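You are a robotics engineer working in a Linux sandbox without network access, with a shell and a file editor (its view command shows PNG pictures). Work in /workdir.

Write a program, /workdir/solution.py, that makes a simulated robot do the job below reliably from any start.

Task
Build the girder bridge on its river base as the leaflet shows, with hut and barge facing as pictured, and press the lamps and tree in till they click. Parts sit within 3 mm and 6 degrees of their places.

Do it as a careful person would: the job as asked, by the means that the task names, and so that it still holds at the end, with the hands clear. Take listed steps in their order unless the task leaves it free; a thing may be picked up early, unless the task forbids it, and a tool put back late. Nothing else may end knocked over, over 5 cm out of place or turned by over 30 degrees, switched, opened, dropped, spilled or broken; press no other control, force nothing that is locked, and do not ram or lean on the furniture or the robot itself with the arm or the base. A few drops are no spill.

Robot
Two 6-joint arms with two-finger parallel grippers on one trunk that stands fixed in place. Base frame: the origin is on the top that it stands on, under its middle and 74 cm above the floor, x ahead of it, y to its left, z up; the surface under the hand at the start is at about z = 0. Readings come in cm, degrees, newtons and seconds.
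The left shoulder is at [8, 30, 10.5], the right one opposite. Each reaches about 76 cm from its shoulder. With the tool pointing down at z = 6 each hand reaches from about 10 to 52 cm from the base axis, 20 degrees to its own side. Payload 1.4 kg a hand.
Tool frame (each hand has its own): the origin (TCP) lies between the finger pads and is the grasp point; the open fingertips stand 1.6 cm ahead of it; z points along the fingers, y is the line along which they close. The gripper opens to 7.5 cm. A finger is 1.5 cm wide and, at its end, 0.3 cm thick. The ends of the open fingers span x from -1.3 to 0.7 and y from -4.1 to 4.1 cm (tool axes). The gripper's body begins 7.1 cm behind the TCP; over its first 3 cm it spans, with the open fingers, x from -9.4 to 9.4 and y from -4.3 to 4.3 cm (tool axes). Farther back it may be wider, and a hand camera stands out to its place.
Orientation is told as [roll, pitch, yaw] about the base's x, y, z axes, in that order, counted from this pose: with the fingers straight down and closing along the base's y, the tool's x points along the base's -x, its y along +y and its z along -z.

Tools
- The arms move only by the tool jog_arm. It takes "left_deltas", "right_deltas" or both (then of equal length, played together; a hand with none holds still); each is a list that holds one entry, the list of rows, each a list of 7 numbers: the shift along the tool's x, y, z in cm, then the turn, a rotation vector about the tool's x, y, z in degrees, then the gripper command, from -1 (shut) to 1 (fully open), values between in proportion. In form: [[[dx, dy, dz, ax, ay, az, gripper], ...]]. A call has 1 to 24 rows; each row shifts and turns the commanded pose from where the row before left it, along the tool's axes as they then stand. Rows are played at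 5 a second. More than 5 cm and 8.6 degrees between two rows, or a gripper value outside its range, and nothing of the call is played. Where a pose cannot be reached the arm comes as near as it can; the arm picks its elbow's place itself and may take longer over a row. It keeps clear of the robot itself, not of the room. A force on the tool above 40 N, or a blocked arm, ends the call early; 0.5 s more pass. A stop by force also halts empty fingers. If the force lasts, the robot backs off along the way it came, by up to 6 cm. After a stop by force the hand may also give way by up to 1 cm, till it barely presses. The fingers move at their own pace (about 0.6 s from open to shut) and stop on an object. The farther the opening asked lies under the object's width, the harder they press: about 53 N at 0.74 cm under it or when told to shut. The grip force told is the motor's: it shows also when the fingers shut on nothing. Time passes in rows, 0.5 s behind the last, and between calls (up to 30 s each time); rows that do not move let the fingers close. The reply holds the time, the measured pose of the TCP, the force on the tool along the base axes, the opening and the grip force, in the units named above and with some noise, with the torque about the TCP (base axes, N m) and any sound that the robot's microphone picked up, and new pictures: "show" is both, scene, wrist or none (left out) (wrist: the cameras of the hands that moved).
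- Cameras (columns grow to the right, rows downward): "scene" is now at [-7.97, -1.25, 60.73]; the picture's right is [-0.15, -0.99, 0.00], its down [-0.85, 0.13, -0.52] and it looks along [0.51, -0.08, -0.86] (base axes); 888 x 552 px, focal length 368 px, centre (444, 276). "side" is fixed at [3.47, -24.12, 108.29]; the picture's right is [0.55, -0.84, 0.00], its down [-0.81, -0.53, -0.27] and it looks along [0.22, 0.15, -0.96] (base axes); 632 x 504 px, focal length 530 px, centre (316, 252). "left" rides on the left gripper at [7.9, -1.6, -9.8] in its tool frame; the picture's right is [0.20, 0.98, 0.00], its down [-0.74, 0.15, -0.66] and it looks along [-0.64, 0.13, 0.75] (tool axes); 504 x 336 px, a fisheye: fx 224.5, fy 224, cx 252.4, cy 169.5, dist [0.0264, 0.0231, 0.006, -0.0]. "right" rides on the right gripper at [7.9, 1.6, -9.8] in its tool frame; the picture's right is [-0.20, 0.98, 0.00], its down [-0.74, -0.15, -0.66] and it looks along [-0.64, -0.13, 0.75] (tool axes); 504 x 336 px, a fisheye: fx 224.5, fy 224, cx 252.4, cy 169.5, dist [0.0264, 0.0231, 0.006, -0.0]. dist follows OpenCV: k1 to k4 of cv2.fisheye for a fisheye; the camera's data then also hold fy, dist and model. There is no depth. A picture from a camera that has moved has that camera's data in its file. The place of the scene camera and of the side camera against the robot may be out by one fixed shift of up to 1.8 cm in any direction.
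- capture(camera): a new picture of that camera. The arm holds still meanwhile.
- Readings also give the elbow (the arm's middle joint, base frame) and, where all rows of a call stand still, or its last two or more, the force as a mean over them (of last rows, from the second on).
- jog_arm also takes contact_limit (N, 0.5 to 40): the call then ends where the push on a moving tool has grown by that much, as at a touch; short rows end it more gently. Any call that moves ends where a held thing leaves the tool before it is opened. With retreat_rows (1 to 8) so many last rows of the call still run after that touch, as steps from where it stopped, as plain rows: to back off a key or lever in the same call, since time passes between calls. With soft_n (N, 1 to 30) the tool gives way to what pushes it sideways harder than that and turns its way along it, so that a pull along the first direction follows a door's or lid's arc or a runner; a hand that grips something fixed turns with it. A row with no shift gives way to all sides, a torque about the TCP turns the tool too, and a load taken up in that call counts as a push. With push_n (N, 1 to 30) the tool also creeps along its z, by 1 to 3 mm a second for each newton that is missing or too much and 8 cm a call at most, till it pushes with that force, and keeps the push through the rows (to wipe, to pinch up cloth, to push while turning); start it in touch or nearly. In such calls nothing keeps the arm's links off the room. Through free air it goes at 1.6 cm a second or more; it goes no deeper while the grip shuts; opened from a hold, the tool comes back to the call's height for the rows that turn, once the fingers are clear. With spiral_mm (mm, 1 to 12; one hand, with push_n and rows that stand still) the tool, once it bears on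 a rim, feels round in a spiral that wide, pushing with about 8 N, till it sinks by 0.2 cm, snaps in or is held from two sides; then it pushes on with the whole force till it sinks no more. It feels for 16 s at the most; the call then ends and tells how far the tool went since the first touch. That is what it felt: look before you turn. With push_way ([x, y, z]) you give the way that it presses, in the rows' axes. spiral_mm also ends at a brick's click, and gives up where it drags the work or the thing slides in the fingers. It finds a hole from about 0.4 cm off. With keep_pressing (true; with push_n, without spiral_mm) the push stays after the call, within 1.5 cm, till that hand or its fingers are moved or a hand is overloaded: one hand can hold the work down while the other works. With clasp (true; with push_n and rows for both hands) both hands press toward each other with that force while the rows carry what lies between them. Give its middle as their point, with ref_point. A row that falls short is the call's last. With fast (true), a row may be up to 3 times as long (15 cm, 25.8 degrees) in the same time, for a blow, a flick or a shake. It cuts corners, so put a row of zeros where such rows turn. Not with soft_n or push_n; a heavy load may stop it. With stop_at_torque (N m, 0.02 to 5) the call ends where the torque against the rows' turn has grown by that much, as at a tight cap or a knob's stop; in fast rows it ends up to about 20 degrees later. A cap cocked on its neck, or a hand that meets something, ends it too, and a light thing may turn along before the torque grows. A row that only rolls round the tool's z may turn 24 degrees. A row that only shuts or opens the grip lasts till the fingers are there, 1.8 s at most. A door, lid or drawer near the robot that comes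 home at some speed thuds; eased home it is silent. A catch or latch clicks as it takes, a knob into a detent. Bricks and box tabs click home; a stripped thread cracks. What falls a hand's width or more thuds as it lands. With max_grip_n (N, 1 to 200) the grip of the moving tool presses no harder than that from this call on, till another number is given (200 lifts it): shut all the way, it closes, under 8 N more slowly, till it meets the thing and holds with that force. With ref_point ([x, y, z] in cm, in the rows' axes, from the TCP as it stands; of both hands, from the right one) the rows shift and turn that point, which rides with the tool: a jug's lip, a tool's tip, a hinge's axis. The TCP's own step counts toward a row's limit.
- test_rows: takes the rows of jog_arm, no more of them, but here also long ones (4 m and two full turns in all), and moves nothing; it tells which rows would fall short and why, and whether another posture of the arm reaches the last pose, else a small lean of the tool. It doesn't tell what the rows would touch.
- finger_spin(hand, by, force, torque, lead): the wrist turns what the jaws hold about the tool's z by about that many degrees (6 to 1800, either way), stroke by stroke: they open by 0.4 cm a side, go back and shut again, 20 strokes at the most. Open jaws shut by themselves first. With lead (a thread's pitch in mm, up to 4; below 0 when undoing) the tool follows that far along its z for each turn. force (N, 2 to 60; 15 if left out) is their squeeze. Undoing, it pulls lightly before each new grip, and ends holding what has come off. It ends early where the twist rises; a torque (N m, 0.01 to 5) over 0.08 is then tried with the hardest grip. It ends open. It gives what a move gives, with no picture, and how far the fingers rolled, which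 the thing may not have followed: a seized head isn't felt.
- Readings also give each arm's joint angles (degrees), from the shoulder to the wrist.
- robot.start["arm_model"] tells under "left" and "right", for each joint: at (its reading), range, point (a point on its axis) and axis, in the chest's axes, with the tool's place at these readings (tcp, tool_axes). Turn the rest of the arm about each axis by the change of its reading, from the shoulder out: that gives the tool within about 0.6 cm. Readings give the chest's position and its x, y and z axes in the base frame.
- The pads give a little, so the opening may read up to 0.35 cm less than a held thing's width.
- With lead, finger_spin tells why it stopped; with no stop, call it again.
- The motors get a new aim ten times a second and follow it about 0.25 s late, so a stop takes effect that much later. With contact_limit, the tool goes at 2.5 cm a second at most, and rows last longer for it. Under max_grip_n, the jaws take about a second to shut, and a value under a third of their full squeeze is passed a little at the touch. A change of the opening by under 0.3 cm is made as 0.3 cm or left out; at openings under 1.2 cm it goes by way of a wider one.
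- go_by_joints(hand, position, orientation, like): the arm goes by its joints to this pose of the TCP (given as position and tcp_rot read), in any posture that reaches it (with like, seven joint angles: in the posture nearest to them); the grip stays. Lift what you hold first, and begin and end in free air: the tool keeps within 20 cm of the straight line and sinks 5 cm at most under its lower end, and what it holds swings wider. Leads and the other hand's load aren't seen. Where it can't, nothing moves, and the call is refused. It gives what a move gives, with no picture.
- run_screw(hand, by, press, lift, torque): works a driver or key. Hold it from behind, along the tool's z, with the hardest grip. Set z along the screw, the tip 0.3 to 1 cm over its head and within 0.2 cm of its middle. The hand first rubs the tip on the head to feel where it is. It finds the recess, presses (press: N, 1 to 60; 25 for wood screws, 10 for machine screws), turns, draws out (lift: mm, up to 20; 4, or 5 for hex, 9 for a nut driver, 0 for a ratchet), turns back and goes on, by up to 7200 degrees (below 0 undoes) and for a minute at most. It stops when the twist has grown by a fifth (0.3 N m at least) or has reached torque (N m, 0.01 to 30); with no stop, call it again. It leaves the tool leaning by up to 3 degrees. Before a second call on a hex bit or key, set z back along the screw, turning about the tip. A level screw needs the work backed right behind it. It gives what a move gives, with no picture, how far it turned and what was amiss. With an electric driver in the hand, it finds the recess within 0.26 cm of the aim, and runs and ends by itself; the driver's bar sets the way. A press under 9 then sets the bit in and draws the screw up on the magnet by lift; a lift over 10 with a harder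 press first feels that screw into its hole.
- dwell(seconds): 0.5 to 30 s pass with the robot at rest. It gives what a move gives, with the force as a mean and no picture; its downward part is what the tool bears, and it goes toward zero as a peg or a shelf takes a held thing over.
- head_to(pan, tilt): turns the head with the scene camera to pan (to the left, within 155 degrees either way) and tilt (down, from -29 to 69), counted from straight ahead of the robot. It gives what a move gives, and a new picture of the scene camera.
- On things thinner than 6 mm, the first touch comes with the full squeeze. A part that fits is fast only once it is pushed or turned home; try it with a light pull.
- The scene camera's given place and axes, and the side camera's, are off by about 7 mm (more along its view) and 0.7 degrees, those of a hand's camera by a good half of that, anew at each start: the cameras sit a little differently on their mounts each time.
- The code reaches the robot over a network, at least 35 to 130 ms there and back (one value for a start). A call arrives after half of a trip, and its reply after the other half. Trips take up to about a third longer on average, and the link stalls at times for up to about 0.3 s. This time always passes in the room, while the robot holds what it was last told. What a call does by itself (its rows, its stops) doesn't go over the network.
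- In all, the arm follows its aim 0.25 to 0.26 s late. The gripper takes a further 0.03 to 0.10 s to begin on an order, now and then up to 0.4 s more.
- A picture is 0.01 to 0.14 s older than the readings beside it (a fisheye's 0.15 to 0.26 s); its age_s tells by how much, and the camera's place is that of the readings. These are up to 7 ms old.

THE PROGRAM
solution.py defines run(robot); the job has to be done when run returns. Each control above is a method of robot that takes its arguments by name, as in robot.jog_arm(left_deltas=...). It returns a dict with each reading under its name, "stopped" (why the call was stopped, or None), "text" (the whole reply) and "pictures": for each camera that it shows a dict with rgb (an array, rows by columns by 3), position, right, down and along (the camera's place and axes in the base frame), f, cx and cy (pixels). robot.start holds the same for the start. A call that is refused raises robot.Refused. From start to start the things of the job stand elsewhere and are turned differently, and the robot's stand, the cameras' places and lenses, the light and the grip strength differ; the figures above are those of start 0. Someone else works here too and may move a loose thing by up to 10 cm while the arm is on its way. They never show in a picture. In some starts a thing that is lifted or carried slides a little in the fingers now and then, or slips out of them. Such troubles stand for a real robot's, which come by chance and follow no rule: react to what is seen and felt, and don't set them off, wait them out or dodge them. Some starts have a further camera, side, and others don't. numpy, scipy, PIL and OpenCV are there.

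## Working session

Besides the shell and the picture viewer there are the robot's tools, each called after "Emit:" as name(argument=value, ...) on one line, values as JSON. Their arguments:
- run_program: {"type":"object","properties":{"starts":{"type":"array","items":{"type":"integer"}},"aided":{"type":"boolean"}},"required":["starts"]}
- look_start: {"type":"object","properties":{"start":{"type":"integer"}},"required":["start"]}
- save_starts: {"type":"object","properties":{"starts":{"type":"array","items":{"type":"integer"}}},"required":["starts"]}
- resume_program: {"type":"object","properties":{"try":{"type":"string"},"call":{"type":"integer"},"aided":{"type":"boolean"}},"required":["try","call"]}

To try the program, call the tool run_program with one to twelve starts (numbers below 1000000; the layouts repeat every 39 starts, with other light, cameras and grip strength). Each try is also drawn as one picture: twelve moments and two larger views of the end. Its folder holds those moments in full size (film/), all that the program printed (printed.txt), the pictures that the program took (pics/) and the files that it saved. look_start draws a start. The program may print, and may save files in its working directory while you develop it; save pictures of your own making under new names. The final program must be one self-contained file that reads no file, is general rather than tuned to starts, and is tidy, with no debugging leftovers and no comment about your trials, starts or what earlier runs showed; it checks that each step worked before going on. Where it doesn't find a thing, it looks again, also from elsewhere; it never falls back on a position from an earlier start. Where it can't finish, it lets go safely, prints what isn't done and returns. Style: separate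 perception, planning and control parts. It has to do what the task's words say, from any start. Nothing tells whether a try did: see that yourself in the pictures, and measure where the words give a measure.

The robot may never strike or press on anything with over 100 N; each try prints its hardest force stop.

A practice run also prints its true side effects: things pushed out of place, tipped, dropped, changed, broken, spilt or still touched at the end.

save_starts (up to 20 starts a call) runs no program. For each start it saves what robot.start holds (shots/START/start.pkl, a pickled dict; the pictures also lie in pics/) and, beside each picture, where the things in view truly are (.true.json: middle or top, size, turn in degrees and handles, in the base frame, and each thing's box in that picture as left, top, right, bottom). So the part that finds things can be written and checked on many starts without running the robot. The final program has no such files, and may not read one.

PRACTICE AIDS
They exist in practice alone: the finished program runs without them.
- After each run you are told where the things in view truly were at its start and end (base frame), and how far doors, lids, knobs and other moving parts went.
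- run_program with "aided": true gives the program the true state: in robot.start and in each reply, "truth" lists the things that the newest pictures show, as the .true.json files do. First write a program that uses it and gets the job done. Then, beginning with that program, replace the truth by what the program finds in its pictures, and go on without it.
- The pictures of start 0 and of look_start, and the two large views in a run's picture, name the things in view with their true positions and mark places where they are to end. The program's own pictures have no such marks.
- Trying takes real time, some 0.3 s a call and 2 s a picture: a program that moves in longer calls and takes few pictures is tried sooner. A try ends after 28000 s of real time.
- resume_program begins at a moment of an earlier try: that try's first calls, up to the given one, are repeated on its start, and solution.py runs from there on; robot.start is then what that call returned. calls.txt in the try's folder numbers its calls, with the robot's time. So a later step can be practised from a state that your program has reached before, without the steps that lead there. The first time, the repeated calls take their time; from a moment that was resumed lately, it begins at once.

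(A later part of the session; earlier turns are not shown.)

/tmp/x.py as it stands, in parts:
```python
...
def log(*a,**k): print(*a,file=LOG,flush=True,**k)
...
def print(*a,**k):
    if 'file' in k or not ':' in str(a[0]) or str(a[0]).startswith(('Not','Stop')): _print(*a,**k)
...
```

Emit:
run_program(starts=[139,141,142,144,145,147])

```text
start 139: the program ran to its end; ended at 3411 s after 1096 calls; force stops 0; side effects: none; picture: runs/014_start139/film.png
truly, at the start (base frame, cm): stone abutment middle [28.4, -19.8, 4.4], turned -81.0 degrees; pier footing middle [53.1, -9.8, 1.9], turned 170.0 degrees; brick pier middle [14.0, -18.0, 2.9], turned 147.0 degrees; stone abutment middle [45.7, -15.8, 5.3], turned -8.0 degrees; pier footing middle [30.9, -11.2, 2.2], turned 114.0 degrees; brick pier middle [17.8, -9.3, 1.2], turned 122.0 degrees; track deck middle [24.0, 43.2, 1.6], turned 150.0 degrees; straight girder middle [25.7, 60.2, 2.5], turned -90.0 degrees; straight girder middle [37.1, 60.2, 2.5], turned -90.0 degrees; track deck middle [24.5, 25.6, 1.6], turned -27.0 degrees; bowed girder middle [29.5, 60.2, 3.1], turned -90.0 degrees; bowed girder middle [40.9, 60.2, 3.1], turned -90.0 degrees; track deck middle [21.9, 8.9, 1.6], turned 51.0 degrees; straight girder middle [33.3, 60.2, 2.5], turned -90.0 degrees; straight girder middle [44.7, 60.2, 2.5], turned -90.0 degrees; lineside hut middle [18.5, 54.3, 2.1], turned 56.0 degrees
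truly, at the end (base frame, cm): stone abutment middle [44.8, 42.3, 6.3], turned -90.0 degrees; pier footing middle [44.8, 19.5, 3.2], turned 90.0 degrees; brick pier middle [44.8, 19.6, 6.6], turned -90.0 degrees; stone abutment middle [44.8, 7.7, 6.3], turned 90.0 degrees; pier footing middle [44.8, 30.5, 3.2], turned 90.0 degrees; brick pier middle [44.8, 30.5, 6.6], turned 90.0 degrees; track deck middle [44.8, 25.0, 9.3], turned 90.0 degrees; straight girder middle [47.2, 35.9, 10.4], turned 90.0 degrees; straight girder middle [42.5, 35.9, 10.4], turned -90.0 degrees; track deck middle [44.8, 14.1, 9.3], turned 90.0 degrees; bowed girder middle [44.5, 46.7, 2.1], turned -177.0 degrees; bowed girder middle [47.1, 25.0, 11.0], turned -90.0 degrees; track deck middle [44.8, 36.0, 9.3], turned 90.0 degrees; straight girder middle [47.2, 14.2, 10.4], turned 90.0 degrees; straight girder middle [53.6, 36.6, 5.2], turned -15.0 degrees; lineside hut middle [18.5, 54.3, 2.1], turned 56.0 degrees
Not done: front right straight girder, front middle bowed girder, barge, hut, left lamp, right lamp, tree

start 141: the program ran to its end; ended at 3472 s after 1171 calls; force stops 0; side effects: none; picture: runs/014_start141/film.png
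truly, at the start (base frame, cm): stone abutment middle [54.7, -26.7, 4.9], turned -58.0 degrees; pier footing middle [53.7, -34.7, 1.8], turned 24.0 degrees; brick pier middle [33.2, -46.2, 2.9], turned -98.0 degrees; stone abutment middle [44.1, -27.5, 5.3], turned 104.0 degrees; pier footing middle [24.2, -38.7, 2.2], turned -88.0 degrees; brick pier middle [30.7, -27.7, 3.8], turned -153.0 degrees; track deck middle [18.2, 25.5, 1.2], turned 4.0 degrees; straight girder middle [25.7, 35.2, 2.5], turned -90.0 degrees; straight girder middle [37.1, 35.2, 2.5], turned -90.0 degrees; track deck middle [26.7, 0.0, 1.6], turned -90.0 degrees; bowed girder middle [29.5, 35.2, 3.1], turned -90.0 degrees; bowed girder middle [40.9, 35.2, 3.1], turned -90.0 degrees; track deck middle [22.9, -17.6, 1.6], turned -16.0 degrees; straight girder middle [33.3, 35.2, 2.5], turned -90.0 degrees; straight girder middle [44.7, 35.2, 2.5], turned -90.0 degrees; lineside hut middle [19.8, 16.2, 2.7], turned 42.0 degrees
truly, at the end (base frame, cm): stone abutment middle [44.8, -17.3, 6.3], turned 90.0 degrees; pier footing middle [44.8, -5.5, 3.2], turned 89.0 degrees; brick pier middle [44.8, -5.5, 6.6], turned 90.0 degrees; stone abutment middle [44.8, 17.3, 6.3], turned -90.0 degrees; pier footing middle [44.8, 5.5, 3.2], turned 90.0 degrees; brick pier middle [44.8, 5.5, 6.6], turned -90.0 degrees; track deck middle [44.8, -11.0, 9.3], turned -90.0 degrees; straight girder middle [48.9, 13.6, 3.1], turned 74.0 degrees; straight girder middle [42.4, 11.0, 10.4], turned -90.0 degrees; track deck middle [44.8, -0.1, 9.3], turned -90.0 degrees; bowed girder middle [52.6, 11.4, 2.7], turned 91.0 degrees; bowed girder middle [47.1, -0.1, 11.0], turned -90.0 degrees; track deck middle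 [44.8, 11.0, 9.3], turned -90.0 degrees; straight girder middle [47.1, -10.9, 10.4], turned -90.0 degrees; straight girder middle [47.2, 10.9, 10.4], turned -90.0 degrees; lineside hut middle [19.7, 16.2, 2.7], turned 42.0 degrees
Not done: front right straight girder, front middle bowed girder, barge, hut, left lamp, right lamp, tree

start 142: the program ran to its end; ended at 3385 s after 1182 calls; force stops 0; side effects: none; picture: runs/014_start142/film.png
truly, at the start (base frame, cm): stone abutment middle [21.7, -40.2, 5.3], turned -115.0 degrees; pier footing middle [58.6, -34.3, 1.3], turned -92.0 degrees; brick pier middle [48.2, -32.3, 3.8], turned 5.0 degrees; stone abutment middle [42.3, -44.2, 5.3], turned -30.0 degrees; pier footing middle [23.5, -49.2, 1.8], turned -174.0 degrees; brick pier middle [34.7, -32.0, 3.8], turned 82.0 degrees; track deck middle [28.6, 2.7, 1.6], turned 73.0 degrees; straight girder middle [25.7, 30.2, 2.5], turned -90.0 degrees; straight girder middle [37.1, 30.2, 2.5], turned -90.0 degrees; track deck middle [11.5, 2.0, 0.7], turned -103.0 degrees; bowed girder middle [29.5, 30.2, 3.1], turned -90.0 degrees; bowed girder middle [40.9, 30.2, 3.1], turned -90.0 degrees; track deck middle [26.4, -18.7, 1.6], turned 34.0 degrees; straight girder middle [33.3, 30.2, 2.5], turned -90.0 degrees; straight girder middle [44.7, 30.2, 2.5], turned -90.0 degrees; lineside hut middle [47.1, 39.5, 2.1], turned 38.0 degrees
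truly, at the end (base frame, cm): stone abutment middle [44.8, -22.3, 6.3], turned 90.0 degrees; pier footing middle [44.8, -10.5, 3.2], turned -90.0 degrees; brick pier middle [44.8, -10.6, 6.6], turned -90.0 degrees; stone abutment middle [44.8, 12.3, 6.3], turned -90.0 degrees; pier footing middle [44.8, 0.5, 3.2], turned -90.0 degrees; brick pier middle [44.8, 0.4, 6.6], turned 90.0 degrees; track deck middle [44.8, 6.0, 9.3], turned -89.0 degrees; straight girder middle [47.1, 6.0, 10.4], turned -89.0 degrees; straight girder middle [42.5, -16.1, 10.4], turned 90.0 degrees; track deck middle [44.9, -5.1, 9.3], turned -90.0 degrees; bowed girder middle [42.5, -5.1, 11.0], turned 90.0 degrees; bowed girder middle [47.2, -5.2, 11.0], turned -90.0 degrees; track deck middle [44.8, -16.1, 9.3], turned -90.0 degrees; straight girder middle [42.5, 5.9, 10.4], turned -89.0 degrees; straight girder middle [47.2, -16.1, 10.4], turned 90.0 degrees; lineside hut middle [46.4, 21.2, 2.2], turned -166.0 degrees
Not done: barge, hut, left lamp, right lamp, tree

start 144: the program ran to its end; ended at 3330 s after 1074 calls; force stops 0; side effects: none; picture: runs/014_start144/film.png
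truly, at the start (base frame, cm): stone abutment middle [32.6, -26.5, 2.6], turned -174.0 degrees; pier footing middle [18.0, -15.9, 1.7], turned -139.0 degrees; brick pier middle [39.1, -2.1, 3.8], turned 73.0 degrees; stone abutment middle [48.2, -14.6, 5.3], turned -151.0 degrees; pier footing middle [29.0, -9.6, 2.2], turned -52.0 degrees; brick pier middle [26.1, 20.4, 3.8], turned -38.0 degrees; track deck middle [18.7, 43.9, 1.3], turned -1.0 degrees; straight girder middle [25.7, 60.2, 2.5], turned -90.0 degrees; straight girder middle [37.1, 60.2, 2.5], turned -90.0 degrees; track deck middle [15.1, 9.3, 0.7], turned 64.0 degrees; bowed girder middle [29.5, 60.2, 3.1], turned -90.0 degrees; bowed girder middle [40.9, 60.2, 3.1], turned -90.0 degrees; track deck middle [28.4, 7.6, 1.6], turned 69.0 degrees; straight girder middle [33.3, 60.2, 2.5], turned -90.0 degrees; straight girder middle [44.7, 60.2, 2.5], turned -90.0 degrees; lineside hut middle [59.7, 59.3, 2.1], turned -80.0 degrees
truly, at the end (base frame, cm): stone abutment middle [44.8, 7.7, 6.3], turned 90.0 degrees; pier footing middle [44.8, 19.5, 3.2], turned -90.0 degrees; brick pier middle [44.8, 19.5, 6.6], turned 90.0 degrees; stone abutment middle [44.8, 42.3, 6.3], turned -90.0 degrees; pier footing middle [44.8, 30.5, 3.2], turned 90.0 degrees; brick pier middle [44.9, 30.5, 6.6], turned 90.0 degrees; track deck middle [44.8, 36.0, 9.3], turned 90.0 degrees; straight girder middle [47.2, 36.0, 10.4], turned 90.0 degrees; straight girder middle [42.5, 36.0, 10.4], turned -90.0 degrees; track deck middle [44.8, 25.0, 9.3], turned 90.0 degrees; bowed girder middle [50.6, 31.9, 6.1], turned -165.0 degrees; bowed girder middle [47.2, 25.0, 11.0], turned 90.0 degrees; track deck middle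 [44.8, 14.0, 9.3], turned -90.0 degrees; straight girder middle [38.6, 47.1, 1.3], turned -173.0 degrees; straight girder middle [47.1, 13.9, 10.4], turned 90.0 degrees; lineside hut middle [59.7, 59.3, 2.1], turned -80.0 degrees
Not done: front right straight girder, front middle bowed girder, hut, left lamp, right lamp, tree

start 145: the program ran to its end; ended at 2760 s after 1282 calls; force stops 0; side effects: none; picture: runs/014_start145/film.png
truly, at the start (base frame, cm): stone abutment middle [28.0, -7.8, 5.3], turned 46.0 degrees; pier footing middle [56.2, -13.7, 1.3], turned -176.0 degrees; brick pier middle [38.9, -9.1, 3.8], turned 111.0 degrees; stone abutment middle [12.8, 3.3, 4.4], turned 139.0 degrees; pier footing middle [30.1, -18.3, 1.9], turned 61.0 degrees; brick pier middle [45.5, -16.9, 3.8], turned 45.0 degrees; track deck middle [21.6, 41.2, 1.6], turned -154.0 degrees; straight girder middle [25.7, 60.2, 2.5], turned -90.0 degrees; straight girder middle [37.1, 60.2, 2.5], turned -90.0 degrees; track deck middle [26.7, 25.0, 1.6], turned -90.0 degrees; bowed girder middle [29.5, 60.2, 3.1], turned -90.0 degrees; bowed girder middle [40.9, 60.2, 3.1], turned -90.0 degrees; track deck middle [28.3, 4.8, 1.6], turned 87.0 degrees; straight girder middle [33.3, 60.2, 2.5], turned -90.0 degrees; straight girder middle [44.7, 60.2, 2.5], turned -90.0 degrees; lineside hut middle [21.4, 33.4, 3.0], turned -176.0 degrees
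truly, at the end (base frame, cm): stone abutment middle [45.0, 7.8, 6.3], turned 90.0 degrees; pier footing middle [45.0, 19.6, 3.2], turned 90.0 degrees; brick pier middle [45.0, 19.5, 6.6], turned -90.0 degrees; stone abutment middle [44.9, 42.4, 6.3], turned -89.0 degrees; pier footing middle [45.0, 30.6, 3.2], turned 90.0 degrees; brick pier middle [45.0, 30.6, 6.6], turned 90.0 degrees; track deck middle [45.0, 14.1, 9.3], turned -90.0 degrees; straight girder middle [42.6, 36.0, 10.4], turned -90.0 degrees; straight girder middle [47.4, 14.1, 10.4], turned 90.0 degrees; track deck middle [44.9, 36.0, 9.3], turned -90.0 degrees; bowed girder middle [42.7, 25.0, 11.0], turned -90.0 degrees; bowed girder middle [47.3, 25.0, 11.0], turned -90.0 degrees; track deck middle [45.0, 25.0, 9.3], turned -90.0 degrees; straight girder middle [47.3, 36.1, 10.4], turned 90.0 degrees; straight girder middle [42.7, 14.1, 10.4], turned 90.0 degrees; lineside hut middle [37.6, 41.6, 4.0], turned -91.0 degrees
The bridge is built.

start 147: the program ran to its end; ended at 3561 s after 1233 calls; force stops 0; side effects: none; picture: runs/014_start147/film.png
truly, at the start (base frame, cm): stone abutment middle [45.7, -9.9, 5.3], turned -20.0 degrees; pier footing middle [27.0, 12.8, 2.2], turned -1.0 degrees; brick pier middle [57.6, -16.9, 2.9], turned -180.0 degrees; stone abutment middle [64.8, -3.4, 4.4], turned 174.0 degrees; pier footing middle [29.9, -18.7, 1.9], turned -176.0 degrees; brick pier middle [47.0, -22.8, 2.4], turned 179.0 degrees; track deck middle [19.4, 54.2, 1.3], turned -87.0 degrees; straight girder middle [25.7, 60.2, 2.5], turned -90.0 degrees; straight girder middle [37.1, 60.2, 2.5], turned -90.0 degrees; track deck middle [18.0,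 39.7, 1.2], turned 75.0 degrees; bowed girder middle [29.5, 60.2, 3.1], turned -90.0 degrees; bowed girder middle [40.9, 60.2, 3.1], turned -90.0 degrees; track deck middle [14.9, 1.2, 0.7], turned -34.0 degrees; straight girder middle [33.3, 60.2, 2.5], turned -90.0 degrees; straight girder middle [44.7, 60.2, 2.5], turned -90.0 degrees; lineside hut middle [21.7, 63.8, 3.0], turned 37.0 degrees
truly, at the end (base frame, cm): stone abutment middle [44.8, 42.3, 6.3], turned -90.0 degrees; pier footing middle [44.8, 30.5, 3.2], turned 90.0 degrees; brick pier middle [44.8, 19.5, 6.6], turned -90.0 degrees; stone abutment middle [44.8, 7.7, 6.3], turned 90.0 degrees; pier footing middle [44.8, 19.5, 3.2], turned -90.0 degrees; brick pier middle [44.8, 30.5, 6.6], turned 90.0 degrees; track deck middle [44.9, 14.0, 9.3], turned -90.0 degrees; straight girder middle [42.3, 36.0, 10.4], turned -90.0 degrees; straight girder middle [47.3, 36.0, 10.4], turned 90.0 degrees; track deck middle [44.8, 25.0, 9.3], turned -90.0 degrees; bowed girder middle [44.8, 35.3, 10.3], turned -90.0 degrees; bowed girder middle [47.2, 25.0, 11.0], turned 90.0 degrees; track deck middle [44.8, 36.0, 9.3], turned -90.0 degrees; straight girder middle [47.2, 14.0, 10.4], turned -90.0 degrees; straight girder middle [55.1, 48.8, 2.0], turned 48.0 degrees; coal barge middle [48.8, 50.0, 2.4], turned -149.0 degrees
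Not done: front right straight girder, front middle bowed girder, barge, hut, left lamp, right lamp, tree
```

```bash
cd /workdir; cat > dev/pd.py <<'EOF'
"""condensed events: only seats with setbacks"""
import sys,re
for a in sys.argv[2:]:
    L=[l.strip() for l in open('/workdir/runs/%s_start%s/log.txt'%(sys.argv[1],a)) if l.startswith('PLAN') or 'SETBACK' in l];print('==',a)
    out=[]
    for i,l in enumerate(L):
        if l.startswith('PLAN') and all(x.startswith('PLAN') for x in L[max(i-1,0):i+2]): continue
        if 'left the fingers' in l and 'forced' in L[i-1]: continue
        l=re.sub(r'\[(.*?)\]',lambda m:'[%s]'%','.join('%.0f'%float(x) for x in m[1].split()),l) if 'PLAN' in l or 'forced' in l else l
        l=re.sub(r' girder|the |SETBACK ','',l).replace('straight','str').replace('PLAN ','\n');l=re.sub(r'\b(\w+) \1\b',r'\1',l);l=re.sub(r'\(t(\d+) w([\d.]+)\)',r'\1/\2',l);l=re.sub(r'forced drop \w+','DROP',l)
        out.append(l[:150] if l[0]=='\n' else '!'+l[:44])
    print(*out)
EOF
python dev/pd.py 014 139 141 142
```

```text
== 139

right footing [11,-35,2] t36 13.1 r18/5.6 r50/5.6 l0/5.6 l0/5.6 t=528 !footing has slid in fingers 
right footing [11,-35,7] t36 11.9 held r53/5.8 l0/5.6 l0/5.6 t=564 
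left pier [-28,-43,3] t0 1.7 l20/2.8 l20/2.8 t=730 !DROP [-2,6,25] t15 
left pier [-24,-34,1] t83 5.3 l43/5.0 l40/5.0 t=805 
middle deck [-18,18,2] t1 2.4 l1/5.8 l0/5.8 t=963 !DROP [-8,13,22] t22 
middle deck [-7,14,3] t0 1.8 l10/5.8 l10/5.8 t=998 
front left str [-9,35,2] t0 2.1 l0/0.7 l0/0.7 t=1128 !DROP [-4,19,17] t9 
front left str [-5,35,2] t1 2.2 l1/0.7 l0/0.7 t=1169 
rear right str [3,35,2] t0 8.0 l21/0.7 l20/0.7 t=1206 !DROP [6,11,19] t4 
rear right str [-6,18,3] t92 15.7 l10/2.2 l*52/2.2 r*60/0.7 r50/0.7 t=1587 !part is not to be found !part is not to be found !part is not to be found 
rear middle bowed [-13,35,4] t2 2.1 l8/0.7 l11/0.7 t=2962 !DROP [2,24,16] t10 
rear middle bowed [-1,35,3] t1 3.1 l4/0.7 l4/0.7 t=3338 !cap !cap
== 141

left pier [-9,-46,3] t1 2.5 r30/2.8 r30/2.8 t=412 !DROP [6,-31,17] t9 
left pier [-11,-28,4] t1 3.3 r30/5.0 r30/5.0 t=467 !pier does not come up !pier does not come up 
left pier [3,6,7] t3 7.3 held r29/5.1 l20/2.8 l20/2.8 t=519 
middle deck [-15,0,2] t1 14.8 r1/5.8 r0/5.8 r30/5.8 r30/5.8 t=726 !DROP [-12,-6,23] t24 
middle deck [-12,-6,2] t18 6.6 r30/5.8 r30/5.8 t=777 !deck has slid in fingers 
middle deck [-12,-6,8] t18 15.2 held r*55/6.1 l*60/1.4 l*52/1.4 r*48/5.8 r20/5.8 t=801 
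front left str [-9,35,2] t1 2.5 l10/0.7 l10/0.7 t=1039 !DROP [-2,13,20] t24 
front left str [-5,35,2] t2 3.0 l10/0.7 l11/0.7 t=1080 
rear right str [-16,35,2] t0 11.4 l40/0.7 l*101/0.7 r*74/0.7 r30/0.7 t=1121 !DROP [4,12,23] t93 
rear right str [-10,13,2] t96 12.4 l23/3.0 l*33/3.0 r*61/0.7 r20/0.7 t=1183 !there is no way to bring part there !there is no way to bring part there !there is no way to bring part there !there is no way to bring part there !there is no way to bring part there !there is no way to bring part there 
rear middle bowed [-13,35,3] t0 3.7 l30/0.7 l30/0.7 t=1492 !DROP [7,10,22] t17 
rear middle bowed [-1,35,3] t1 4.6 l30/0.7 l30/0.7 t=2004 !part is not to be found !part is not to be found !part is not to be found !cap !cap
== 142

left pier [-7,-27,4] t0 1.4 r20/2.8 r20/2.8 t=415 !DROP [-3,-21,18] t0 
left pier [3,-23,3] t84 4.4 r34/2.8 r50/2.8 t=485 
right pier [11,-27,2] t98 14.7 r2/4.2 r17/4.2 l23/5.0 l60/5.0 t=527 !pier is not clearly seen in hand 
right pier [3,-6,9] t0 8.3 held l61/5.1 t=612 !pier is not clearly seen in hand 
right pier [3,-6,8] t0 10.7 held l61/5.1 r10/2.8 r10/2.8 t=620 
middle deck [-30,7,1] t1 4.2 r20/5.8 r20/5.8 t=745 !DROP [-18,9,12] t1 
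middle deck [-18,9,2] t0 4.4 r10/5.8 r10/5.8 t=788 
front left str [-5,35,2] t2 2.9 l9/0.7 l11/0.7 t=914 !DROP [2,23,18] t8 
front left str [-9,35,2] t2 3.6 l20/0.7 l20/0.7 t=990 
rear right str [3,35,2] t2 16.5 l40/0.7 l*40/0.7 r*42/0.7 r30/0.7 t=1026 !DROP [2,32,11] t7 
rear right str [1,32,2] t91 16.5 l19/2.2 l*53/2.2 r*37/0.7 r60/0.7 t=1068 !there is no way to bring part there 
front right str [7,21,3] t111 15.1 l24/3.0 l*35/3.0 r*57/0.7 r4/0.7 t=1178 
rear middle bowed [-1,35,3] t1 4.4 l40/0.7 l40/0.7 t=1263 !DROP [-1,35,9] t2 
rear middle bowed [-1,35,4] t1 8.0 l30/0.7 l30/0.7 t=1302 
barge [25,36,1] t1 15.1 l32/2.2 l30/2.2 l10/2.2 l10/2.2 t=1404 !DROP [3,18,19] t26 !part is not to be found !part is not to be found !part is not to be found 
hut [5,45,2] t2 4.2 l2/2.7 l0/2.7 t=3307 !DROP [-3,32,15] t6 !cap !hut has left fingers !hut has left fingers !hut has left fingers !hut has left fingers !hut has left fingers !cap
```

```bash
cd /workdir; python dev/pd.py 014 144 145 147
```

```text
== 144

left pier [-16,-5,4] t1 1.2 l1/2.8 l0/2.8 t=522 !DROP [-13,-4,10] t0 
left pier [-13,-4,4] t0 1.8 l0/5.0 l0/5.0 t=552 
middle deck [-27,-16,1] t0 2.1 l0/5.8 l0/5.8 t=678 !DROP [-15,-15,11] t1 
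middle deck [-15,-14,3] t11 1.9 l1/5.8 l10/5.8 t=721 
front left str [-9,35,2] t0 2.0 l0/0.7 l0/0.7 t=843 !DROP [-4,23,17] t15 
front left str [-5,35,2] t1 2.0 l1/0.7 l0/0.7 t=881 
rear right str [3,35,2] t0 4.4 l10/0.7 l11/0.7 t=918 !DROP [2,34,8] t3 
rear right str [2,34,3] t1 4.5 l11/0.7 l10/0.7 t=949 !there is no way to bring part there !there is no way to bring part there !there is no way to bring part there !there is no way to bring part there !there is no way to bring part there !there is no way to bring part there 
rear middle bowed [-12,35,3] t1 0.8 l10/0.7 l10/0.7 t=1084 !DROP [10,0,30] t33 
rear middle bowed [-1,35,3] t2 1.9 l9/0.7 l11/0.7 t=1471 !part is not to be found !part is not to be found !part is not to be found 
barge [-23,40,2] t12 1.7 l12/2.2 l0/2.2 t=2823 !DROP [-17,29,16] t5 
barge [-20,28,2] t90 9.3 l40/1.7 l50/1.7 t=3250 !cap !cap
== 145

left pier [-3,-34,4] t2 2.2 l20/5.0 l20/5.0 t=936 !DROP [8,-15,22] t18 
left pier [3,-42,4] t1 4.7 l40/2.8 l40/2.8 t=993 
middle deck [-15,-14,2] t1 2.2 l1/5.8 l0/5.8 t=1201 !DROP [-10,-14,18] t10 
middle deck [-10,-14,3] t17 2.6 l17/5.8 l10/5.8 t=1234 
front left str [-5,35,2] t3 2.5 l3/0.7 l4/0.7 t=1370 !DROP [-5,31,9] t2 
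front left str [-16,35,2] t4 2.7 l4/0.7 l4/0.7 t=1405 
rear right str [3,35,2] t5 5.5 l10/0.7 l11/0.7 t=1444 !DROP [4,33,15] t18 
rear right str [-6,31,2] t91 15.8 l19/3.0 l*40/3.0 r*70/0.7 r60/0.7 t=1476 !str is not where it was 
front right str [4,31,6] t90 15.8 held l*27/2.3 r*57/0.7 r*71/0.7 l*52/0.7 l10/0.7 t=1616 
rear middle bowed [-12,35,3] t3 4.1 l3/0.7 l7/0.7 t=1716 !DROP [-9,30,18] t13 
rear middle bowed [-1,35,3] t2 4.4 l9/0.7 l12/0.7 t=1819 
barge [16,33,2] t1 8.8 l33/1.7 l30/1.7 t=2015 !DROP [18,38,18] t26 
barge [23,38,1] t1 31.0 l62/1.6 l60/1.6 l0/2.2 l0/2.2 t=2046 
hut [-21,8,3] t3 3.0 l20/3.7 l20/3.7 t=2136 !DROP [-11,14,9] t5 
hut [-14,16,2] t89 12.9 l39/3.7 l50/3.7 l0/2.7 l0/2.7 t=2172 
tree [-14,47,4] t1 1.2 l10/3.2 l10/3.2 t=2442 !DROP [1,-4,24] t17 
tree [1,-31,2] t105 11.7 l15/1.4 l4/1.4 r54/3.2 r50/3.2 t=2504
== 147

left pier [16,-42,3] t1 8.3 r20/5.0 r20/5.0 l10/2.8 l10/2.8 t=511 !pier has left fingers 
left pier [5,-48,2] t85 9.5 r25/1.8 r25/1.8 l55/2.8 l30/2.8 t=555 !a pose is out of reach 
left pier [5,-48,7] t87 9.0 held r21/1.9 l55/2.8 l30/2.8 t=578 !DROP [-4,-43,9] t76 
left pier [-8,-48,2] t83 9.9 r33/5.0 r50/5.0 l10/2.8 l10/2.8 t=620 
right pier [15,-42,3] t0 10.9 r11/2.8 r0/2.8 l10/2.8 l10/2.8 t=714 !pier has slid in fingers 
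right pier [16,-42,8] t1 6.6 held r10/3.0 l10/2.8 l10/2.8 t=742 
middle deck [-24,15,1] t7 2.6 l10/5.8 l10/5.8 t=865 !DROP [-14,14,14] t5 
middle deck [-14,14,2] t1 2.2 l1/5.8 l0/5.8 t=905 
front left str [-9,35,2] t3 2.4 l3/0.7 l0/0.7 t=1058 !DROP [-4,33,12] t11 
front left str [-16,35,2] t2 3.1 l2/0.7 l0/0.7 t=1095 
rear right str [3,35,2] t4 4.6 l9/0.7 l11/0.7 t=1203 !DROP [7,18,16] t10 
rear right str [-3,29,1] t92 18.5 l5/3.0 l*66/3.0 r*24/0.7 r50/0.7 t=1391 !there is no way to bring part there !there is no way to bring part there !there is no way to bring part there !there is no way to bring part there !there is no way to bring part there !there is no way to bring part there 
rear middle bowed [-13,35,3] t1 1.8 l1/0.7 l4/0.7 t=1747 !DROP [5,10,18] t11 
rear middle bowed [-1,35,3] t2 2.1 l9/0.7 l11/0.7 t=2073 !part is not to be found !part is not to be found !part is not to be found 
barge [8,43,2] t16 10.3 l46/1.7 l50/1.7 t=3477 !DROP [9,26,21] t1 !cap !barge has left fingers !barge has left fingers !barge has left fingers !barge has left fingers !cap
```

```bash
cd /workdir; wc -l src/*.py; ls; ls dev | tr '\n' ' '; ls tries 2>/dev/null | tail -30
```

```text
   254 src/a_geom.py
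   281 src/b_kit.py
   170 src/c_arm.py
    78 src/c_world.py
   219 src/d_view.py
   173 src/e_track.py
   256 src/f_find.py
   553 src/g_plan.py
   152 src/h_rig.py
   124 src/i_survey.py
   199 src/j_hand.py
   151 src/k_build.py
  2610 total
dev
log.pkl
log.txt
pics
runs
shots
solution.py
src
start0
surv.py
v
ba.py bank.py cal.pkl cal2.pkl cam0.py cams.pkl crops.py crops2.py ds.py e1.py e2.py e3.py e4.py e5.py e6.py e7.py e8.py e9.py ed.py env.py env0.py ev.py ev_fit.py ex0.py gs.py ins.py kin0.py kits.pkl lg.py mk.sh mock.py mock0.py old_geom.py old_view.py par.sh pd.py pe.sh pm.py rl.py run1.py run2.py run3.py rz.py self.pkl sheet.py show.py sim0.py slips.py src_012 t1.py t10.py t11.py t12.py t13.py t14.py t15.py t16.py t17.py t18.py t19.py t2.py t20.py t21.py t22.py t23.py t24.py t25.py t26.py t27.py t28.py t29.py t3.py t30.py t31.py t32.py t33.py t34.py t35.py t36.py t37.py t38.py t39.py t4.py t40.py t41.py t42.py t43.py t44.py t45.py t46.py t47.py t48.py t49.py t5.py t50.py t51.py t52.py t53.py t54.py t55.py t6.py t60.py t61.py t62.py t63.py t64.py t65.py t66.py t67.py t68.py t68b.py t7.py t8.py t9.py x1.py x2.py x3.py xdrop.py xlog.py 
```

```bash
cd /workdir; cat src/i_survey.py; cat dev/xlog.py; cat dev/mk.sh
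```

```text
class Surveyor:
    """Finds the kit and its parts with the cameras of head and hands."""

    CLOSE = 34

    def __init__(self, rig):
        self.rig, self.world, self.pan, self.clutter = rig, rig.world, 0.0, []

    def get_bearings(self):
        """Finds the river base, and shows it to each hand from three sides, from which the arm's errors are learned."""
        rig, world = self.rig, self.world
        for arm in world.arms:
            rig.unfold(arm)
        pan = rig.reply["head pan, tilt"][0]
        if not any(rig.gaze(pan + more, tilt) for tilt in (57, 45) for more in (0, 25, -25, 50, -50)):
            raise Setback("the river base is not to be seen")
        self.pan = 0.7 * math.atan2(*inverse(world.stand)[1::-1, 3]) / DEG
        for arm in world.arms:
            target, eyes = np.array([-3, np.clip((arm.stand @ arm.foot)[1, 3], -8, 8), 3]), []
            while len(arm.sightings) < 3 and len(eyes) < 7:
                view = self.look_at(target, unlike=eyes, arms=[arm], nearest=24)
                eyes.append(view.eye if view else target)

    def look_at(self, target, without=(), unlike=(), arms=None, nearest=19):
        """A view of a point from whichever hand gets a good one most easily; None if neither does."""
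        rig, world = self.rig, self.world
        options = [(cost + 0.5 * (joint_distance(arm.joints, arm.parked) < 3), arm, joints) for arm in arms or world.arms
                   for cost, joints in itertools.islice(plan_views(world, arm, target, nearest, without, unlike), 0, 9, 4)]
        for _, arm, joints in sorted(options, key=lambda option: option[0]):
            try:
                rig.make_way(arm)
                rig.travel(arm, joints, WIDEST)
                return rig.look(arm)
            except Setback:
                continue
        return None

    def update(self):
        """Sees whether the loose parts are still where they were, and finds those that are not."""
        if self.world.loose():
            audit(self.world, self.rig.gaze(self.pan))
        self.take_stock()

    def inspect(self, part, seat, view=None):
        """A view that shows a part in its seat: the given one, or a close one from one of three sides; else None.

        The hut is looked at from the front, as it looks the same either way round from above and from its gables.
        """
        centre = apply(seat.pose, seat.kind.shape.centre)
        eyes = list(centre + [(0, 0, 1), (0, 1, 1), (0, -1, 1), (1, 0, 1)]) if seat.kind is HUT else []
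        for number in range(4):
            if number:
                view = self.look_at(centre, [part], eyes, nearest=17)
            if view and is_seated(self.world, part, seat, view):
                return view
            eyes += [view.eye] if view else []
        return None

    def review(self):
        """Puts in doubt those of the uppermost loose-fitting parts that are no longer seen in their seats."""
        view = None
        for part in filter(None, (self.world.seated(seat) for seat in SEATS if seat.kind in (*GIRDERS, BARGE, HUT))):
            still_good = view and distance(view.eye, part.centre) < 27 and visible_share(self.world, part, view) > 0.6
            view = self.inspect(part, part.seat, view if still_good else None)
            if not view:
                part.question()

    def take_stock(self):
        """Looks until all parts are sure, or all places have been seen."""
        world, search, hint = self.world, None, None
        while world.missing():
            doubtful = sorted(world.doubtful(), key=lambda part: (part.kind in world.missing()) + part.clarity)
            if doubtful:
                hint = doubtful[-1].centre if hint is None and not world.wary else hint
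                self.examine(doubtful[-1])
                continue
            search = search or self.search(hint)
            if not next(search, False):
                break
        world.parts, world.wary = [part for part in world.parts if part.sure], False

    def examine(self, part):
        """Looks closely at a doubtful part, and settles what it and others near it are, if the view is enough for that."""
        world = self.world
        view = self.look_at(part.centre, [part], [seen.eye for seen in part.views])
        if view is None:
            world.parts.remove(part)
            return
        for other in sorted(world.doubtful(), key=lambda other: distance(other.centre, view.eye)):
            if other is part or (not other.views and distance(other.centre, view.eye) < self.CLOSE
                                 and visible_share(world, other, view) > 0.8):
                trust, lead = appraise(world, other, view)
                looks = min(len(other.views), 4) - 1
                if trust > (0.59, 0.53, 0.49, 0.45)[looks] and lead > (1.2, 1.1, 1.05, 1)[looks]:
                    other.sure, other.slack = True, 0.3
                elif trust < (0.33, 0.39, 0.43, 1)[looks] and other is part:
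                    world.parts.remove(part)
                    self.clutter.append(part.centre)

    def search(self, hint):
        """Adds doubtful parts from one picture after another: from the head, then of the ground that is least known."""
        rig, world = self.rig, self.world
        rig.make_way(None)
        world.wary = True
        places = lattice(np.arange(TABLE.low[0] + 2, TABLE.high[0] - 2, 2.5), np.arange(CABLES_Y - 8, TABLE.high[1], 2.5), [1.2])
        places[:, 2] += ground_height(*places.T[:2])
        room = Space(world.obstacles([*world.arms, World.LOW_AIR])).room_at(places, 1)
        reach = np.min([distance(places, (arm.stand @ arm.foot)[:3, 3]) for arm in world.arms], axis=0)
        places = places[(room > 0.9) & (reach < 66) & (apply(inverse(world.stand), places)[:, 0] > -4)]
        unseen = np.ones(len(places)) if hint is None else 1 + 20 * np.exp(-(distance(places, hint) / 14) ** 2)
        neighbours = np.exp(-(distance(places[:, None], places) / 7) ** 2)
        for number in range(28):
            if number in (0, 3, 4):
                view, farthest, left = rig.gaze(self.pan + {0: 0, 3: 30, 4: -30}[number]), 200, 0.1 if number == 0 else 0.7
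            else:
                best = np.argmax(unseen * (neighbours @ unseen))
                unseen *= 1 - 0.8 * neighbours[best] ** 4
                view, farthest, left = self.look_at(places[best], nearest=27), 42, 0.03
            if view:
                ranges = distance(places, view.eye)
                clear = cast(world.bodies(), view.eye, unit(places - view.eye))[0] * ranges < 1
                unseen[clear & (ranges < farthest) & view.covers(view.project(places), 25)] *= left
                discover(world, view, farthest, () if view.fisheye else self.clutter)
                yield True
# ---- development logging
import pickle,time,traceback
np.set_printoptions(precision=2,suppress=True,linewidth=200,legacy='1.25')
CAP=[30,2400];LOG=open('log.txt','w');SHOTS=[];PK=open('log.pkl','wb');STATE=dict(n=0,quiet=0,e=None)
def log(*a,**k): print(*a,file=LOG,flush=True,**k)
def tw(M): return untwist(M)/[.1,.1,.1,DEG,DEG,DEG]
def wrap(owner,name):
    def deco(f):
        g=globals();old=g[name] if owner is None else getattr(owner,name)
        new=lambda *a,**k:f(old,*a,**k)
        if owner is None: g[name]=new
        else: setattr(owner,name,new)
    return deco
def flush():
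    if STATE['e']: pickle.dump(STATE['e'],PK);PK.flush();STATE['e']=None
def begin(w,pic,arm):
    flush();p=dict(pic);p['rgb']=cv2.imencode('.png',np.asarray(pic['rgb'],np.uint8))[1].tobytes();STATE['e']=e=dict(pic=p,fits=[],hand=arm and arm.hand)
    log('    picture',STATE['n'],e['hand'],'cpu %.0f'%time.process_time());STATE['n']+=1;return e
def snap(w):
    return dict(stand=w.stand,head=w.head,wary=w.wary,parts=[(p.kind.name,p.pose,p.sure,p.slack,p.seat and p.seat.name) for p in w.parts],
      arms=[dict(told_mount=a.told_mount,joints=a.joints,gap=a.gap,hold=a.hold,firm_hold=a.firm_hold,errors=a.errors,covariance=a.covariance,load=w.parts.index(a.load) if a.load in w.parts else None) for a in w.arms])
def finish(e,w,v):
    if v: e.update(pose=v.pose,kit=v.kit,doubt=v.doubt,anchored=v.anchored)
    e['world']=snap(w);return v
@wrap(None,'wrist_view')
def _(old,w,arm,pic,*a,**k): e=begin(w,pic,arm);return finish(e,w,old(w,arm,pic,*a,**k))
@wrap(None,'scene_view')
def _(old,w,pic): e=begin(w,pic,None);return finish(e,w,old(w,pic))
@wrap(Fit,'__init__')
def _(old,self,shape,guess,*a,**k):
    old(self,shape,guess,*a,**k)
    if STATE['quiet']: return
    n=next((x.name for x in KINDS if x.shape is shape),'land' if shape is LANDMARKS else 'group')
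    log('      fit',n,'q%.2f n%d/%.2f'%(self.quality,self.support,self.lit_quality),tw(inverse(guess)@self.pose));STATE['e']['fits'].append((n,self.pose,self.quality))
def quietly(f,*a,**k):
    STATE['quiet']+=1
    try: return f(*a,**k)
    finally: STATE['quiet']-=1
def pd(p): return '%s %s t%.0f'%(p.kind.name,p.centre.round(1),math.acos(np.clip(p.pose[2,2],-1,1))/DEG)
@wrap(None,'discover')
def _(old,w,*a):
    n=len(w.parts);quietly(old,w,*a)
    for p in w.parts[n:]: log('  FOUND',pd(p),'q%.2f'%p.clarity)
@wrap(None,'appraise')
def _(old,w,p,v):
    k=p.kind.name;r=quietly(old,w,p,v);log('  APPRAISE',len(p.views),k[:3],'->',pd(p),'trust %.2f lead %.2f'%r);return r
@wrap(None,'audit')
def _(old,w,v):
    b={p:p.clarity for p in w.loose()};quietly(old,w,v)
    for p in b:
        if not p.sure: log('  AUDIT',pd(p),'%.2f -> %.2f'%(b[p],p.clarity))
@wrap(Rig,'play')
def _(old,self,arm,joints=(),still=0,**o):
    try: r=old(self,arm,joints,still,**o);return r
    finally:
        extra=[l for l in self.reply['text'].split('\n') if l and not l.startswith(('time_s','left_','right_','chest','head','stops so far')) and 'joints allow' not in l]
        log('   %.1f'%self.reply['time_s'],arm.hand[0],len(joints),*[k for k in o],'miss',(arm.tool-arm.links(joints[-1])[5])[:3,3]*10 if len(joints) else '','F',self.force(arm).round(),'gap',arm.gap,*(['NOTE']+extra if extra else []))
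@wrap(Setback,'__init__')
def _(old,self,*a): old(self,*a);log('  SETBACK',*a);STATE['sb']=STATE.get('sb',0)+1
@wrap(Builder,'next_seat')
def _(old,self):
    if STATE.get('sb',0)>CAP[0] or self.rig.reply['time_s']>CAP[1]: log('  SETBACK cap');return None
    return old(self)
def dump(w):
    flush();pickle.dump(snap(w),open('end.pkl','wb'));log('cpu',time.process_time())
@wrap(None,'misfit')
def _(old,k,P,T): r=old(k,P,T);log('  misfit',np.array(r)*10,(P-T)[:3,3]*10,tw(inverse(T)@k.nearest_twin(P,T))[3:]);return r
@wrap(None,'is_seated')
def _(old,w,p,s,v): r=old(w,p,s,v);log('  SEATED' if r else '  UNSEATED',s.name);return r
@wrap(Builder,'execute')
def _(old,self,T,seat=None):
    if not T: return old(self,T,seat)
    log('PLAN',seat and seat.name,pd(T.part),'%.1f'%T.cost,*['%s%s(t%.0f w%.1f)'%(s.arm.hand[0],'*'*s.in_air,math.degrees(math.acos(-s.tool[2,2]*.999999)),s.width) if s else 'held' for s in T.chain],'t=%.0f'%self.rig.reply['time_s']);return old(self,T,seat)
@wrap(Builder,'__init__')
def _(old,self,r): old(self,r);STATE['b']=self
_print=print
def print(*a,**k):
    if 'file' in k or not ':' in str(a[0]) or str(a[0]).startswith(('Not','Stop')): _print(*a,**k)
@wrap(None,'run')
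def _(old,robot):
    try: old(robot)
    except Exception: t=[l for l in traceback.format_exc().split('\n') if l.strip(' ~^')];log(*t,sep='\n');print('EXC',*t[-3:],sep='\n')
    dump(STATE['b'].world)
#!/bin/bash
cd /workdir; python - src/*.py "$@" <<'P'
import sys,ast
s='\n\n\n'.join(open(f).read().strip('\n') for f in sys.argv[1:])+'\n';ast.parse(s);open('solution.py','w').write(s)
P
wc -l solution.py
```

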